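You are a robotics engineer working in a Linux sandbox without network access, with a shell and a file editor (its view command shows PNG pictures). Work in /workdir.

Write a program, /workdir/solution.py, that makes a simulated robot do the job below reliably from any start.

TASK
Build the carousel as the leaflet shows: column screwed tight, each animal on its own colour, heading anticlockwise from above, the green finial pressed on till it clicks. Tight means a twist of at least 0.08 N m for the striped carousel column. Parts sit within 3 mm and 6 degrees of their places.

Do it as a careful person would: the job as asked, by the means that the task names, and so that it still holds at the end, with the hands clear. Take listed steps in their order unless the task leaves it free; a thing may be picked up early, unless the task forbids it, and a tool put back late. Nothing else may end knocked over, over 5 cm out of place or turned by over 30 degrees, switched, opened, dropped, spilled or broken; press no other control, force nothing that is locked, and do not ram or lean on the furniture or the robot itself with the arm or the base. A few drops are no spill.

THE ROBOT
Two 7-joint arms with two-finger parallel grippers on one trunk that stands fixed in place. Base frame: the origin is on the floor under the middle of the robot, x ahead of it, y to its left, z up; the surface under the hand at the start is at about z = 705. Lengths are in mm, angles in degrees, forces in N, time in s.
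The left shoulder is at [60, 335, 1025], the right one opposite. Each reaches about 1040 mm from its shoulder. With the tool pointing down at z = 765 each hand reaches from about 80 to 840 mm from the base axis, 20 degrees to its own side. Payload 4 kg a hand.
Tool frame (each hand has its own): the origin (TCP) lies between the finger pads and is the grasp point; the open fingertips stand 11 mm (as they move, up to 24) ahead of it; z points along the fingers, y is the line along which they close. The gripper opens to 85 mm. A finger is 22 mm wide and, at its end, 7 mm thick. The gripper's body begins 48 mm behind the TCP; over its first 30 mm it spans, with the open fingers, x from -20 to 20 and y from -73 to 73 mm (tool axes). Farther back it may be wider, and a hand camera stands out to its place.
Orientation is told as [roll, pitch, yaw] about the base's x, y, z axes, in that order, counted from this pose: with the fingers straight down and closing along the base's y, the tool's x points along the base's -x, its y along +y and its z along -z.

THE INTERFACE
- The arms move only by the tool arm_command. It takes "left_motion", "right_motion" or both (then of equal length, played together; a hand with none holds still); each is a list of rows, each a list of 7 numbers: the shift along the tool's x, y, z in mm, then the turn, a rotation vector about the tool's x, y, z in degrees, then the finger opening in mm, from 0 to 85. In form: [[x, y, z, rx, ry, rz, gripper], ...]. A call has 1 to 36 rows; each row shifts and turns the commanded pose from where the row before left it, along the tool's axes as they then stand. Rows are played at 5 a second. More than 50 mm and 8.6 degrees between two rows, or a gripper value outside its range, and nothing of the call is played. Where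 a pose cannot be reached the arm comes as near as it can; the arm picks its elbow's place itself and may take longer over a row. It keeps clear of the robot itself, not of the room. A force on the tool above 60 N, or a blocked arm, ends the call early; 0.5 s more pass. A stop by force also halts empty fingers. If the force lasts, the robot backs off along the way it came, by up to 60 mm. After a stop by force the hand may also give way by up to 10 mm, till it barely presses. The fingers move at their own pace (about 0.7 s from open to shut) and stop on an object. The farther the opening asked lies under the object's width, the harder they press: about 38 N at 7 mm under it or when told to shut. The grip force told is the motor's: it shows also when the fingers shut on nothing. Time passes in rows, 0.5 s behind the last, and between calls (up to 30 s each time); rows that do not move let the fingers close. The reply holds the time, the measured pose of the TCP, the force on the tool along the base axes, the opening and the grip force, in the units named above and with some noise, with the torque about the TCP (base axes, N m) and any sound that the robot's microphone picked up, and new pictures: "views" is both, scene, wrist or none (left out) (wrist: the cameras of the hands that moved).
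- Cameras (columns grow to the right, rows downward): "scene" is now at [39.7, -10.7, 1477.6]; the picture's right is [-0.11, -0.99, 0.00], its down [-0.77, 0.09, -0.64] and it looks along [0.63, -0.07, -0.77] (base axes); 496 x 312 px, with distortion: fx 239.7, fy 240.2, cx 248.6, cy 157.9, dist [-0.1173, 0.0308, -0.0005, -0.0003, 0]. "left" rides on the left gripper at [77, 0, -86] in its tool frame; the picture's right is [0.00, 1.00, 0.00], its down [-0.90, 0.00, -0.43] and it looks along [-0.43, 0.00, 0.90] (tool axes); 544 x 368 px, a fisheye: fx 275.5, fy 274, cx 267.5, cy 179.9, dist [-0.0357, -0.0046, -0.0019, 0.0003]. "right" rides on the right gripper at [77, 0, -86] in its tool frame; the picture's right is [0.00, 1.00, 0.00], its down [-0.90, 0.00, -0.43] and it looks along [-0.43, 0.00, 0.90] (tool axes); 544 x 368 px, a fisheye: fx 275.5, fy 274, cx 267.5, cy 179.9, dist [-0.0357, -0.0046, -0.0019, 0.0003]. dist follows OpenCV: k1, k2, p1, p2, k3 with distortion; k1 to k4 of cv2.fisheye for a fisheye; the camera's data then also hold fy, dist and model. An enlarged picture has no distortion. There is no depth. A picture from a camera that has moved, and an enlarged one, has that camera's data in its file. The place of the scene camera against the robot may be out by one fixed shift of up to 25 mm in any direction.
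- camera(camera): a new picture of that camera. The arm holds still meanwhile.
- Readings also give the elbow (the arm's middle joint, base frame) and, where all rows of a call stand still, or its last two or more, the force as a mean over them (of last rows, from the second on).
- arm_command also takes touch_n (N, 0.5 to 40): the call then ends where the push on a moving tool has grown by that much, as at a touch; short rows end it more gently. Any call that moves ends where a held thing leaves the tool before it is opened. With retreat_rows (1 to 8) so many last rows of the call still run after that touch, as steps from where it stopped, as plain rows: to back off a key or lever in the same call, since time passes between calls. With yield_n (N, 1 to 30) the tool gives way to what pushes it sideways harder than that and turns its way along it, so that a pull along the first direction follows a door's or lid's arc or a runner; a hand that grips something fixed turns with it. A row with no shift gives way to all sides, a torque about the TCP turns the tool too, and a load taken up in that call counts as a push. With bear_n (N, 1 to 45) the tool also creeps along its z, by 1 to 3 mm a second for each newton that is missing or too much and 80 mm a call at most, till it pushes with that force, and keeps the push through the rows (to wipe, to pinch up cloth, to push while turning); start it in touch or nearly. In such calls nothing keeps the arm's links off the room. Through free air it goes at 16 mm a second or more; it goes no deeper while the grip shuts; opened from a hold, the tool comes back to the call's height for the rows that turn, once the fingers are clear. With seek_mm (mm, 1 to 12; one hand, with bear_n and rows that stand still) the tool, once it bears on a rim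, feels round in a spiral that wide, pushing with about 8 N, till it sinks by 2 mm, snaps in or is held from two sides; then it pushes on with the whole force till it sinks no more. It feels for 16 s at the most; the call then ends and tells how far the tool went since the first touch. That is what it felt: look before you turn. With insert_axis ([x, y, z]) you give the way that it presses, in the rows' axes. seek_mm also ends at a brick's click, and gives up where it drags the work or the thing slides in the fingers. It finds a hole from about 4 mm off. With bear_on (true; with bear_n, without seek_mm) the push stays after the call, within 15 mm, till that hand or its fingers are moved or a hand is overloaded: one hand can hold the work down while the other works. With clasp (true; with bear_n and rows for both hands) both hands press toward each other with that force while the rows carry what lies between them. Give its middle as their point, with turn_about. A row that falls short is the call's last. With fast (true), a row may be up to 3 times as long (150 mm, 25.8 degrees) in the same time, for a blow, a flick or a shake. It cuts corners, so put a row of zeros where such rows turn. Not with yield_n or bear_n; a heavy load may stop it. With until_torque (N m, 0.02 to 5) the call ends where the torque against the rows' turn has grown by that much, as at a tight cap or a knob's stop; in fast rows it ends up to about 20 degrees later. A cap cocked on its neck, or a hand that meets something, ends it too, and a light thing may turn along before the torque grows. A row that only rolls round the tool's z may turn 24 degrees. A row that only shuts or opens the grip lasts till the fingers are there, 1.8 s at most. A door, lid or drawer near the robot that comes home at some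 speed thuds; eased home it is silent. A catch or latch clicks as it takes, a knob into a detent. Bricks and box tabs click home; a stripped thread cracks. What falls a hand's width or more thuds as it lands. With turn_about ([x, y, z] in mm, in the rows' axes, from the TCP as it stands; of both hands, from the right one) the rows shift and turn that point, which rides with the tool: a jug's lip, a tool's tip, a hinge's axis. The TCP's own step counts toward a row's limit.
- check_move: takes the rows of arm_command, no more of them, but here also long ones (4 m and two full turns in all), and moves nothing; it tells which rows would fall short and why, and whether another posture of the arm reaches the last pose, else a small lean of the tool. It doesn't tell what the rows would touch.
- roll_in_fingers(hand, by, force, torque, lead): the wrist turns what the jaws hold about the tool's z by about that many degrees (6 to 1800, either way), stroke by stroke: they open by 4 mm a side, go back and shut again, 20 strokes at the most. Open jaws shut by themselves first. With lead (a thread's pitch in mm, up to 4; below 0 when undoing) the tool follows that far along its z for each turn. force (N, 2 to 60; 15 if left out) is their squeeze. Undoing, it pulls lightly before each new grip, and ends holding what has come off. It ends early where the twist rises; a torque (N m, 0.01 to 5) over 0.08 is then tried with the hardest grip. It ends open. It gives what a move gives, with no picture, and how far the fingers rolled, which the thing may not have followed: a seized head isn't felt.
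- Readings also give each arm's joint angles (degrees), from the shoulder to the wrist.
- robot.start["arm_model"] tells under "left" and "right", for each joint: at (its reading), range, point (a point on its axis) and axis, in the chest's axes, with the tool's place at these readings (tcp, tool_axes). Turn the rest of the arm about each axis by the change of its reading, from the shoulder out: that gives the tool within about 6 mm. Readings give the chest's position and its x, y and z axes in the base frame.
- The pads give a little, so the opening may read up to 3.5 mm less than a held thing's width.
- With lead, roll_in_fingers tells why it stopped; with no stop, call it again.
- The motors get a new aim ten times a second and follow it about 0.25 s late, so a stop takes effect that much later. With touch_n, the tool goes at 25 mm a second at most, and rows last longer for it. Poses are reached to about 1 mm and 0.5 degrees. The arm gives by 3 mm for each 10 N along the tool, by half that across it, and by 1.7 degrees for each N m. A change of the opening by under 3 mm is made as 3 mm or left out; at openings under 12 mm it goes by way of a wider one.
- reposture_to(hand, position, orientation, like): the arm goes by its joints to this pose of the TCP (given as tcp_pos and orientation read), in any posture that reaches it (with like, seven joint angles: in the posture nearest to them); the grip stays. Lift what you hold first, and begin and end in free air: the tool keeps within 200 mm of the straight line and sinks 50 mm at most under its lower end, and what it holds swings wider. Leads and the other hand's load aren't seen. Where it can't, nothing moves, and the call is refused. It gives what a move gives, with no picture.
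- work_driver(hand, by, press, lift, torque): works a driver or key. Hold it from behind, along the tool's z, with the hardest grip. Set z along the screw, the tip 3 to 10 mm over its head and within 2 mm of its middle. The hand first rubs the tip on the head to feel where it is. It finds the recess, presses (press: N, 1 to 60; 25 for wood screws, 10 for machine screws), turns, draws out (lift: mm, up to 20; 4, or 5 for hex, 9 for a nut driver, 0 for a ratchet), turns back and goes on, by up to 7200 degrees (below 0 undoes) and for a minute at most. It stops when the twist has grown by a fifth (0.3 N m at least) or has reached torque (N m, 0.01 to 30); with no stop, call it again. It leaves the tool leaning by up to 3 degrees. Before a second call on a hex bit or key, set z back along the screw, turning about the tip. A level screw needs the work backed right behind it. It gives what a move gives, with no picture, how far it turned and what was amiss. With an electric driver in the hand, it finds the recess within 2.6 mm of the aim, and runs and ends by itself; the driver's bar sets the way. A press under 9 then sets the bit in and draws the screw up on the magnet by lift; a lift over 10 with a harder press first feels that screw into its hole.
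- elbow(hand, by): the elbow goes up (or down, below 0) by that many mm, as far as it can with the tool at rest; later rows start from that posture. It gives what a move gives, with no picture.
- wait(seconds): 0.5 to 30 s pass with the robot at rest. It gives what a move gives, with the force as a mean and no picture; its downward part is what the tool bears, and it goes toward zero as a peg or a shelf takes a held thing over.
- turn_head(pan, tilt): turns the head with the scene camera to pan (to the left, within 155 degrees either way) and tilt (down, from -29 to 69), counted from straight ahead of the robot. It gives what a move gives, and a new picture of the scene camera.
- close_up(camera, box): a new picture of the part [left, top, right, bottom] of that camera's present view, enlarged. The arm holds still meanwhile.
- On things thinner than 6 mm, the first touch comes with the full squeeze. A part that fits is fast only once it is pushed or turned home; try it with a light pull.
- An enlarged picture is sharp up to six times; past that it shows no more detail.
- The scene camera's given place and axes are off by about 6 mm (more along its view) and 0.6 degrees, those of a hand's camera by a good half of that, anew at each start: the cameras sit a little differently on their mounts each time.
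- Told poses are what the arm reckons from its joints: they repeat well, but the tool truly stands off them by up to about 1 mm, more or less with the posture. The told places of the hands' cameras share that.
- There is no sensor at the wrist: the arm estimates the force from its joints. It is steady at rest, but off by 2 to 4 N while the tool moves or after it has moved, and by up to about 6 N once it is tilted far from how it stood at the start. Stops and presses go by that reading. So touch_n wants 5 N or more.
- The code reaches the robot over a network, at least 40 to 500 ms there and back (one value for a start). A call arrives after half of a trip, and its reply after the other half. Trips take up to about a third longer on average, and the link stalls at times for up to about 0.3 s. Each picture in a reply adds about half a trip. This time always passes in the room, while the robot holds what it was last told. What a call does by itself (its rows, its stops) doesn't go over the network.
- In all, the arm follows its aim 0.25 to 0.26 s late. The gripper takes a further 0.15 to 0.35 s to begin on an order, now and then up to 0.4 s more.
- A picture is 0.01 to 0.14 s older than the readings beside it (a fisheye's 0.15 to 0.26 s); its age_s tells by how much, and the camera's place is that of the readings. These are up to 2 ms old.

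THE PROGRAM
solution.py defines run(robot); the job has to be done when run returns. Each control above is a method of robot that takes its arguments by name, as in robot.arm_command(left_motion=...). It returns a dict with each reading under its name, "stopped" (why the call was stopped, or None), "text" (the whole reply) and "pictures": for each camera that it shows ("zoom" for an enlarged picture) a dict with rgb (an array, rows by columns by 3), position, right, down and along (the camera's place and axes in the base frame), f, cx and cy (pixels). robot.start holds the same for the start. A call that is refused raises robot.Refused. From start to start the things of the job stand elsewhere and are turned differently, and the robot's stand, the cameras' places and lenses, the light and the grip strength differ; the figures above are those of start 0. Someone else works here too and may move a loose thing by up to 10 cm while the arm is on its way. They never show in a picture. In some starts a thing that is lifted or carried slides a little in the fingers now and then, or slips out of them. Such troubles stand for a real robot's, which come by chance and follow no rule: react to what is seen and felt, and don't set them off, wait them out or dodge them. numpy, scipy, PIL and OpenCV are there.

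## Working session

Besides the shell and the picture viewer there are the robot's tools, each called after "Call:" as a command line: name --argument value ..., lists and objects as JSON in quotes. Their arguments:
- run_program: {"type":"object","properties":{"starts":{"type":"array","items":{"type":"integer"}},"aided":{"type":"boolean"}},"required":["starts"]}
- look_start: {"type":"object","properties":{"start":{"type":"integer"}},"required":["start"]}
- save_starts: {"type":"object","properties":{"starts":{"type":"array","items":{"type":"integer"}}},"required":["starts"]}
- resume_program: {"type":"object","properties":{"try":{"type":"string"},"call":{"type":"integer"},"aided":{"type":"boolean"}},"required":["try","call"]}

Start 0 reads:
clock: 0.0
left_tcp_pos: [437.1, 142.6, 1046.8]
left_orientation: [0.0, 0.0, 0.0]
left_contact_force: [0.0, 0.0, 0.0]
left_ft_torque: [0.0, 0.0, 0.0]
left_opening: 85.3
left_grip_force: 0.0
left_joint angles: [-3.1, 20.8, -42.0, 86.5, 14.1, 78.1, 140.1]
left_elbow: [205.1, 345.2, 1420.1]
right_tcp_pos: [489.4, -235.5, 996.0]
right_orientation: [-0.1, 0.0, 0.0]
right_contact_force: [0.0, 0.0, 0.0]
right_ft_torque: [0.0, 0.0, 0.0]
right_opening: 85.3
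right_grip_force: 0.0
right_joint angles: [-20.5, 28.6, -50.5, 89.5, 22.8, 72.8, 146.5]
right_elbow: [242.1, -406.1, 1396.1]
chest position: [-0.1, -0.1, 1024.8]
chest axes: [[1.0, 0.0, 0.0], [0.0, 1.0, 0.0], [0.0, 0.0, 1.0]]
head pan, tilt: [-6.4, 50.4]
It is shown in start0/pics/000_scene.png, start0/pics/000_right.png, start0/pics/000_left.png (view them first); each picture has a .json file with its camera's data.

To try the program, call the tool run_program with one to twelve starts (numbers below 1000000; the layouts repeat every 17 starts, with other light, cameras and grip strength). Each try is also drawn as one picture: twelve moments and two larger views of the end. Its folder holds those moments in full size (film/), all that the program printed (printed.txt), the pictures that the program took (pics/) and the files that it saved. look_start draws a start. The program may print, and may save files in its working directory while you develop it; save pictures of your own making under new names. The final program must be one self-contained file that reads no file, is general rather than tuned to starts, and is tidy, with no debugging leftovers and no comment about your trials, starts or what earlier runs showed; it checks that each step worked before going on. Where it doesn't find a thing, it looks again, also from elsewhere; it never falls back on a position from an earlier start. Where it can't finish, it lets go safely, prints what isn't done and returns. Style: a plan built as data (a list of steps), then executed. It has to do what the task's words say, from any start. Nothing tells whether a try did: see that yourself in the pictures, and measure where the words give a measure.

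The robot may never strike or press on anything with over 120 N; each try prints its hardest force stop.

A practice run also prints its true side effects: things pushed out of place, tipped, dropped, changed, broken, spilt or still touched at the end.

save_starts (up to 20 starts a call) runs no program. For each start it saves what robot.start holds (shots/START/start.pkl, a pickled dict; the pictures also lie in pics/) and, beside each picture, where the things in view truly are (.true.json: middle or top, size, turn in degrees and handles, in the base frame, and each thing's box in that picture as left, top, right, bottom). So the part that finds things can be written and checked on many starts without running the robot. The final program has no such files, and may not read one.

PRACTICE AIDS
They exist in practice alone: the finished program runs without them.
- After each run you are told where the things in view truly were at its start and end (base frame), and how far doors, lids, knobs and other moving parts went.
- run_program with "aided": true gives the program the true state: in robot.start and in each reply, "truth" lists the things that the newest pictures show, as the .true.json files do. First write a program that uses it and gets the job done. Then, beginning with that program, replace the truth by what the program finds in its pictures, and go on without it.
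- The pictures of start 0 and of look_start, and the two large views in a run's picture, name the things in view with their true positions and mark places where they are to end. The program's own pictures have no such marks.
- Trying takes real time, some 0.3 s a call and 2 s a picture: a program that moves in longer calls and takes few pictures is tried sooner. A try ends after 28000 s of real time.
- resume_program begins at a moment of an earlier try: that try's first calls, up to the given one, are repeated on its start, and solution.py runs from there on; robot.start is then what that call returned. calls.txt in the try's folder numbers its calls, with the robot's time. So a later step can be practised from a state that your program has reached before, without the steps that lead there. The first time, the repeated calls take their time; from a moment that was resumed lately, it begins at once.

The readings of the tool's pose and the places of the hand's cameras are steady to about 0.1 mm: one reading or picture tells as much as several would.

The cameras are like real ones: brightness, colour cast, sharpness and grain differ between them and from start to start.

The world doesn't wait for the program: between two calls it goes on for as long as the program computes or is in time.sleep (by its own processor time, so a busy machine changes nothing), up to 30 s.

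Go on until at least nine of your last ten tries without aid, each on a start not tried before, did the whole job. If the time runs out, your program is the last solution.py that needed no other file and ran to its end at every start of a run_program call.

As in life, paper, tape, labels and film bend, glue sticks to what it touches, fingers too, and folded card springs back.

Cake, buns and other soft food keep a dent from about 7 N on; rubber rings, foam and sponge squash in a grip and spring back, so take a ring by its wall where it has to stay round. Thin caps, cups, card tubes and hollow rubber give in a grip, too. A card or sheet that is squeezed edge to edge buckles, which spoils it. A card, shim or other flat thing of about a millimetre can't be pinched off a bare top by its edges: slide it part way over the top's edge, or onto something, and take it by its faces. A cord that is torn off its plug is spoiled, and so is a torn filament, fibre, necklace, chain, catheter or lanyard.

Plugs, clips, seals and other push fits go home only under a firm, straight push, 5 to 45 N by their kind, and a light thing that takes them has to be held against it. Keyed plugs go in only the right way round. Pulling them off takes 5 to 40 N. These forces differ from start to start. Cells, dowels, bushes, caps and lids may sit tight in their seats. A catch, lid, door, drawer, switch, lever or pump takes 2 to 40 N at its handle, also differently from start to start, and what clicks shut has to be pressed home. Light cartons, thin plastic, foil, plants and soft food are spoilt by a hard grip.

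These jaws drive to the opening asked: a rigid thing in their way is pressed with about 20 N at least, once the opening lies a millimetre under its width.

```bash
cd /workdir && ls -laR . | head -50 && cat start0/pics/*.json; nproc; free -g; python3 -c "import cv2, numpy, scipy; print(cv2.__version__, numpy.__version__, scipy.__version__)"
```

```text
.:
total 16
drwxr-xr-x  4 agent agent 4096 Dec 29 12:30 .
drwxr-xr-x 22 root  root  4096 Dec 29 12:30 ..
drwxr-xr-x  2 agent agent 4096 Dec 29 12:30 pics
drwxr-xr-x  3 agent agent 4096 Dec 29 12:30 start0

./pics:
total 8
drwxr-xr-x 2 agent agent 4096 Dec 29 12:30 .
drwxr-xr-x 4 agent agent 4096 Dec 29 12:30 ..

./start0:
total 12
drwxr-xr-x 3 agent agent 4096 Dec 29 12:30 .
drwxr-xr-x 4 agent agent 4096 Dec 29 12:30 ..
drwxr-xr-x 2 agent agent 4096 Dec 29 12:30 pics

./start0/pics:
total 808
drwxr-xr-x 2 agent agent   4096 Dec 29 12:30 .
drwxr-xr-x 3 agent agent   4096 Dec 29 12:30 ..
-rw-r--r-- 1 agent agent    272 Jan  1  1970 000_left.json
-rw-r--r-- 1 agent agent 288333 Jan  1  1970 000_left.png
-rw-r--r-- 1 agent agent    270 Jan  1  1970 000_right.json
-rw-r--r-- 1 agent agent 297939 Jan  1  1970 000_right.png
-rw-r--r-- 1 agent agent    275 Jan  1  1970 000_scene.json
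-rw-r--r-- 1 agent agent 213339 Jan  1  1970 000_scene.png
{"position": [360.0, 142.9, 1133.9], "right": [-0.0002, 1.0, 0.0009], "down": [0.9039, -0.0003, 0.4278], "along": [0.4278, 0.0009, -0.9039], "f": 275.5, "cx": 267.5, "cy": 179.9, "fy": 274.0, "dist": [-0.0357, -0.0046, -0.0019, 0.0003], "model": "fisheye", "age_s": 0.203}{"position": [412.5, -235.3, 1081.4], "right": [-0.0007, 1.0, 0.0001], "down": [0.904, 0.0006, 0.4277], "along": [0.4277, 0.0004, -0.904], "f": 275.5, "cx": 267.5, "cy": 179.9, "fy": 274.0, "dist": [-0.0357, -0.0046, -0.0019, 0.0003], "model": "fisheye", "age_s": 0.223}{"position": [39.7, -10.7, 1477.6], "right": [-0.1113, -0.9938, 0.0], "down": [-0.7656, 0.0858, -0.6376], "along": [0.6336, -0.071, -0.7704], "f": 239.7, "cx": 248.6, "cy": 157.9, "fy": 240.2, "dist": [-0.1173, 0.0308, -0.0005, -0.0003, 0], "model": "radial", "age_s": 0.042}2
               total        used        free      shared  buff/cache   available
Mem:               3           0           3           0           0           3
Swap:              0           0           0
4.12.0 2.3.5 1.16.1
```

View /workdir/start0/pics/000_scene.png

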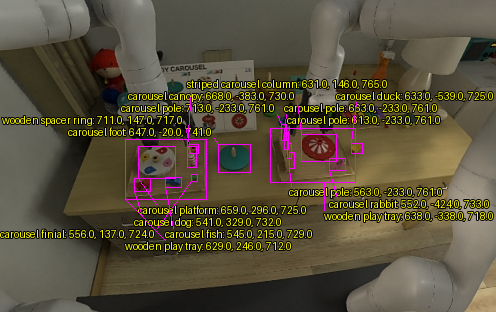

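View /workdir/start0/pics/000_right.png

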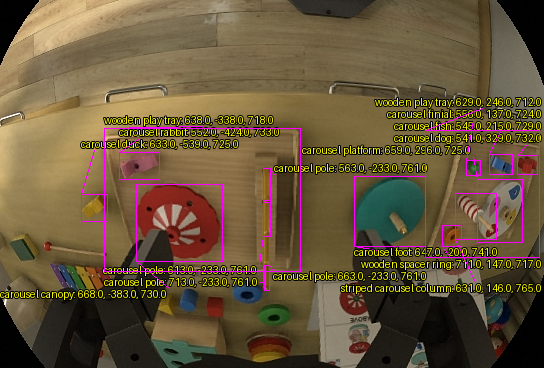

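View /workdir/start0/pics/000_left.png

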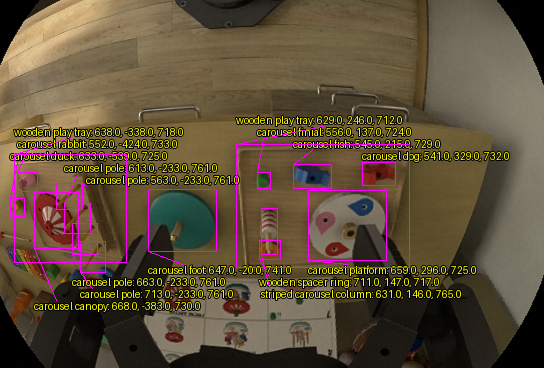

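Call:
save_starts --starts '[0,1,2,3,4,5,6,7,8,9,10,11,12,13,14,15,16]'

```text
shots/0: start.pkl, pics/000_scene.true.json, pics/000_right.true.json, pics/000_left.true.json
shots/1: start.pkl, pics/000_scene.true.json, pics/000_right.true.json, pics/000_left.true.json
shots/2: start.pkl, pics/000_scene.true.json, pics/000_right.true.json, pics/000_left.true.json
shots/3: start.pkl, pics/000_scene.true.json, pics/000_right.true.json, pics/000_left.true.json
shots/4: start.pkl, pics/000_scene.true.json, pics/000_right.true.json, pics/000_left.true.json
shots/5: start.pkl, pics/000_scene.true.json, pics/000_right.true.json, pics/000_left.true.json
shots/6: start.pkl, pics/000_scene.true.json, pics/000_right.true.json, pics/000_left.true.json
shots/7: start.pkl, pics/000_scene.true.json, pics/000_right.true.json, pics/000_left.true.json
shots/8: start.pkl, pics/000_scene.true.json, pics/000_right.true.json, pics/000_left.true.json
shots/9: start.pkl, pics/000_scene.true.json, pics/000_right.true.json, pics/000_left.true.json
shots/10: start.pkl, pics/000_scene.true.json, pics/000_right.true.json, pics/000_left.true.json
shots/11: start.pkl, pics/000_scene.true.json, pics/000_right.true.json, pics/000_left.true.json
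shots/12: start.pkl, pics/000_scene.true.json, pics/000_right.true.json, pics/000_left.true.json
shots/13: start.pkl, pics/000_scene.true.json, pics/000_right.true.json, pics/000_left.true.json
shots/14: start.pkl, pics/000_scene.true.json, pics/000_right.true.json, pics/000_left.true.json
shots/15: start.pkl, pics/000_scene.true.json, pics/000_right.true.json, pics/000_left.true.json
shots/16: start.pkl, pics/000_scene.true.json, pics/000_right.true.json, pics/000_left.true.json
```

```bash
cd /workdir && ls shots/0 shots/0/pics; python3 -c "
import pickle, json
d=pickle.load(open('shots/0/start.pkl','rb'))
for k,v in d.items():
    if k=='pictures':
        for c,p in v.items(): print(c,{a:(b.shape if a=='rgb' else b) for a,b in p.items()})
    else: print(k,':',v)
"; cat shots/0/pics/000_scene.true.json
```

```text
shots/0:
pics
start.pkl

shots/0/pics:
000_left.json
000_left.png
000_left.true.json
000_right.json
000_right.png
000_right.true.json
000_scene.json
000_scene.png
000_scene.true.json
stopped : None
text : clock: 0.0
left_tcp_pos: [437.1, 142.6, 1046.8]
left_orientation: [0.0, 0.0, 0.0]
left_contact_force: [0.0, 0.0, 0.0]
left_ft_torque: [0.0, 0.0, 0.0]
left_opening: 85.3
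left_grip_force: 0.0
left_joint angles: [-3.1, 20.8, -42.0, 86.5, 14.1, 78.1, 140.1]
left_elbow: [205.1, 345.2, 1420.1]
right_tcp_pos: [489.4, -235.5, 996.0]
right_orientation: [-0.1, 0.0, 0.0]
right_contact_force: [0.0, 0.0, 0.0]
right_ft_torque: [0.0, 0.0, 0.0]
right_opening: 85.3
right_grip_force: 0.0
right_joint angles: [-20.5, 28.6, -50.5, 89.5, 22.8, 72.8, 146.5]
right_elbow: [242.1, -406.1, 1396.1]
chest position: [-0.1, -0.1, 1024.8]
chest axes: [[1.0, 0.0, 0.0], [0.0, 1.0, 0.0], [0.0, 0.0, 1.0]]
head pan, tilt: [-6.4, 50.4]
clock : 0.0
left_tcp_pos : [437.1, 142.6, 1046.8]
left_orientation : [0.0, 0.0, 0.0]
left_contact_force : [0.0, 0.0, 0.0]
left_ft_torque : [0.0, 0.0, 0.0]
left_opening : 85.3
left_grip_force : 0.0
left_joint angles : [-3.1, 20.8, -42.0, 86.5, 14.1, 78.1, 140.1]
left_elbow : [205.1, 345.2, 1420.1]
right_tcp_pos : [489.4, -235.5, 996.0]
right_orientation : [-0.1, 0.0, 0.0]
right_contact_force : [0.0, 0.0, 0.0]
right_ft_torque : [0.0, 0.0, 0.0]
right_opening : 85.3
right_grip_force : 0.0
right_joint angles : [-20.5, 28.6, -50.5, 89.5, 22.8, 72.8, 146.5]
right_elbow : [242.1, -406.1, 1396.1]
chest position : [-0.1, -0.1, 1024.8]
chest axes : [[1.0, 0.0, 0.0], [0.0, 1.0, 0.0], [0.0, 0.0, 1.0]]
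head pan, tilt : [-6.4, 50.4]
scene {'position': array([  39.7,  -10.7, 1477.6]), 'right': array([-0.1113, -0.9938,  0.    ]), 'down': array([-0.7656,  0.0858, -0.6376]), 'along': array([ 0.6336, -0.071 , -0.7704]), 'f': 239.7, 'cx': 248.6, 'cy': 157.9, 'fy': 240.2, 'dist': array([-0.1173,  0.0308, -0.0005, -0.0003,  0.    ]), 'model': 'radial', 'age_s': 0.042, 'rgb': (312, 496, 3)}
right {'position': array([ 412.5, -235.3, 1081.4]), 'right': array([-7.e-04,  1.e+00,  1.e-04]), 'down': array([9.040e-01, 6.000e-04, 4.277e-01]), 'along': array([ 4.277e-01,  4.000e-04, -9.040e-01]), 'f': 275.5, 'cx': 267.5, 'cy': 179.9, 'fy': 274.0, 'dist': array([-0.0357, -0.0046, -0.0019,  0.0003]), 'model': 'fisheye', 'age_s': 0.223, 'rgb': (368, 544, 3)}
left {'position': array([ 360. ,  142.9, 1133.9]), 'right': array([-2.e-04,  1.e+00,  9.e-04]), 'down': array([ 9.039e-01, -3.000e-04,  4.278e-01]), 'along': array([ 4.278e-01,  9.000e-04, -9.039e-01]), 'f': 275.5, 'cx': 267.5, 'cy': 179.9, 'fy': 274.0, 'dist': array([-0.0357, -0.0046, -0.0019,  0.0003]), 'model': 'fisheye', 'age_s': 0.203, 'rgb': (368, 544, 3)}
arm_model : {'left': {'at': [-3.14, 20.84, -42.0, 86.47, 14.06, 78.11, 140.13], 'range': [[-175.0, 175.0], [-126.0, 126.0], [-175.0, 175.0], [2.0, 145.0], [-175.0, 175.0], [-117.0, 117.0], [-175.0, 175.0]], 'point': [[60.0, 330.0, -128.4], [59.7, 335.4, 0.0], [134.1, 345.8, 196.6], [205.1, 345.0, 394.7], [357.9, 209.2, 353.3], [437.3, 142.6, 331.4], [437.1, 142.5, 164.0]], 'axis': [[0.0, 0.0, -1.0], [-0.0548, 0.9985, 0.0], [0.3553, 0.0195, 0.9346], [0.5837, 0.7763, -0.2381], [0.7507, -0.6277, -0.2063], [0.6414, 0.7672, -0.0003], [-0.0004, 0.0, -1.0]], 'slides': [False, False, False, False, False, False, False], 'tcp': [437.0, 142.4, 21.9], 'tool_axes': [[-1.0, 0.0004, 0.0004], [0.0004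, 1.0, 0.0], [-0.0004, 0.0, -1.0]]}, 'right': {'at': [-20.48, 28.64, -50.51, 89.47, 22.81, 72.81, 146.55], 'range': [[-175.0, 175.0], [-126.0, 126.0], [-175.0, 175.0], [2.0, 145.0], [-175.0, 175.0], [-117.0, 117.0], [-175.0, 175.0]], 'point': [[60.0, -330.0, -128.4], [58.1, -335.0, 0.0], [150.4, -376.3, 184.6], [242.2, -406.3, 371.6], [405.7, -291.3, 312.1], [490.0, -235.4, 280.7], [489.7, -235.4, 113.3]], 'axis': [[0.0, 0.0, 1.0], [0.3498, 0.9368, 0.0], [-0.449, 0.1677, -0.8776], [-0.4121, 0.8327, 0.3699], [-0.7969, -0.5262, 0.2967], [-0.5511, 0.8345, -0.0003], [0.0009, 0.0009, 1.0]], 'slides': [False, False, False, False, False, False, False], 'tcp': [489.6, -235.5, -28.8], 'tool_axes': [[-1.0, 0.0002, 0.0009], [0.0002, 1.0, -0.0009], [-0.0009, -0.0009, -1.0]]}}
{"time_s": 0.0, "things": [{"name": "carousel foot", "centre": [647.0, -20.0, 741.0], "size": [132.0, 132.0, 72.0], "yaw": 43.0, "tilt": 0, "foot_top_z": [705.0, 777.0], "box": [218, 144, 250, 172]}, {"name": "wooden spacer ring", "centre": [711.0, 147.0, 717.0], "size": [40.0, 40.0, 12.0], "yaw": -89.0, "tilt": 0, "foot_top_z": [711.0, 723.0], "box": [189, 144, 198, 153]}, {"name": "carousel platform", "centre": [659.0, 296.0, 725.0], "size": [150.0, 150.0, 28.0], "yaw": -69.0, "tilt": 0, "foot_top_z": [711.0, 739.0], "box": [138, 146, 175, 178]}, {"name": "carousel pole", "centre": [563.0, -233.0, 761.0], "size": [8.0, 8.0, 100.0], "yaw": -90.0, "tilt": 0, "foot_top_z": [711.0, 811.0], "box": [289, 152, 294, 168]}, {"name": "carousel pole", "centre": [613.0, -233.0, 761.0], "size": [8.0, 8.0, 100.0], "yaw": -90.0, "tilt": 0, "foot_top_z": [711.0, 811.0], "box": [287, 143, 291, 158]}, {"name": "carousel pole", "centre": [663.0, -233.0, 761.0], "size": [8.0, 8.0, 100.0], "yaw": -90.0, "tilt": 0, "foot_top_z": [711.0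, 811.0], "box": [284, 133, 288, 149]}, {"name": "carousel pole", "centre": [713.0, -233.0, 761.0], "size": [8.0, 8.0, 100.0], "yaw": -90.0, "tilt": 0, "foot_top_z": [711.0, 811.0], "box": [281, 124, 286, 140]}, {"name": "carousel dog", "centre": [541.0, 329.0, 732.0], "size": [58.0, 20.0, 42.0], "yaw": -81.0, "tilt": 0, "foot_top_z": [711.0, 753.0], "box": [134, 178, 150, 191]}, {"name": "carousel duck", "centre": [633.0, -539.0, 725.0], "size": [58.0, 20.0, 40.0], "yaw": 119.0, "tilt": 0, "foot_top_z": [705.0, 744.0], "box": [351, 143, 362, 153]}, {"name": "carousel fish", "centre": [545.0, 215.0, 729.0], "size": [56.0, 20.0, 36.0], "yaw": -101.0, "tilt": 0, "foot_top_z": [711.0, 747.0], "box": [165, 177, 181, 187]}, {"name": "carousel rabbit", "centre": [552.0, -424.0, 733.0], "size": [56.0, 20.0, 45.0], "yaw": -80.0, "tilt": 0, "foot_top_z": [711.0, 756.0], "box": [329, 158, 345, 170]}, {"name": "carousel canopy", "centre": [668.0, -383.0, 730.0], "size": [148.0, 148.0, 38.0], "yaw": -80.0, "tilt": 0, "foot_top_z": [711.0, 749.0], "box": [301, 134, 336, 161]}, {"name": "striped carousel column", "centre": [631.0, 146.0, 765.0], "size": [26.0, 26.0, 109.0], "yaw": -89.0, "tilt": 0, "foot_top_z": [711.0, 820.0], "box": [187, 146, 196, 167]}, {"name": "carousel finial", "centre": [556.0, 137.0, 724.0], "size": [23.0, 23.0, 27.0], "yaw": -89.0, "tilt": 0, "foot_top_z": [711.0, 738.0], "box": [191, 174, 197, 181]}, {"name": "wooden play tray", "centre": [638.0, -338.0, 718.0], "size": [300.0, 260.0, 26.0], "yaw": -90.0, "tilt": 0, "foot_top_z": [705.0, 731.0], "box": [270, 128, 355, 182]}, {"name": "wooden play tray", "centre": [629.0, 246.0, 712.0], "size": [300.0, 260.0, 14.0], "yaw": -89.0, "tilt": 0, "foot_top_z": [705.0, 719.0], "box": [125, 139, 206, 199]}]}
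```

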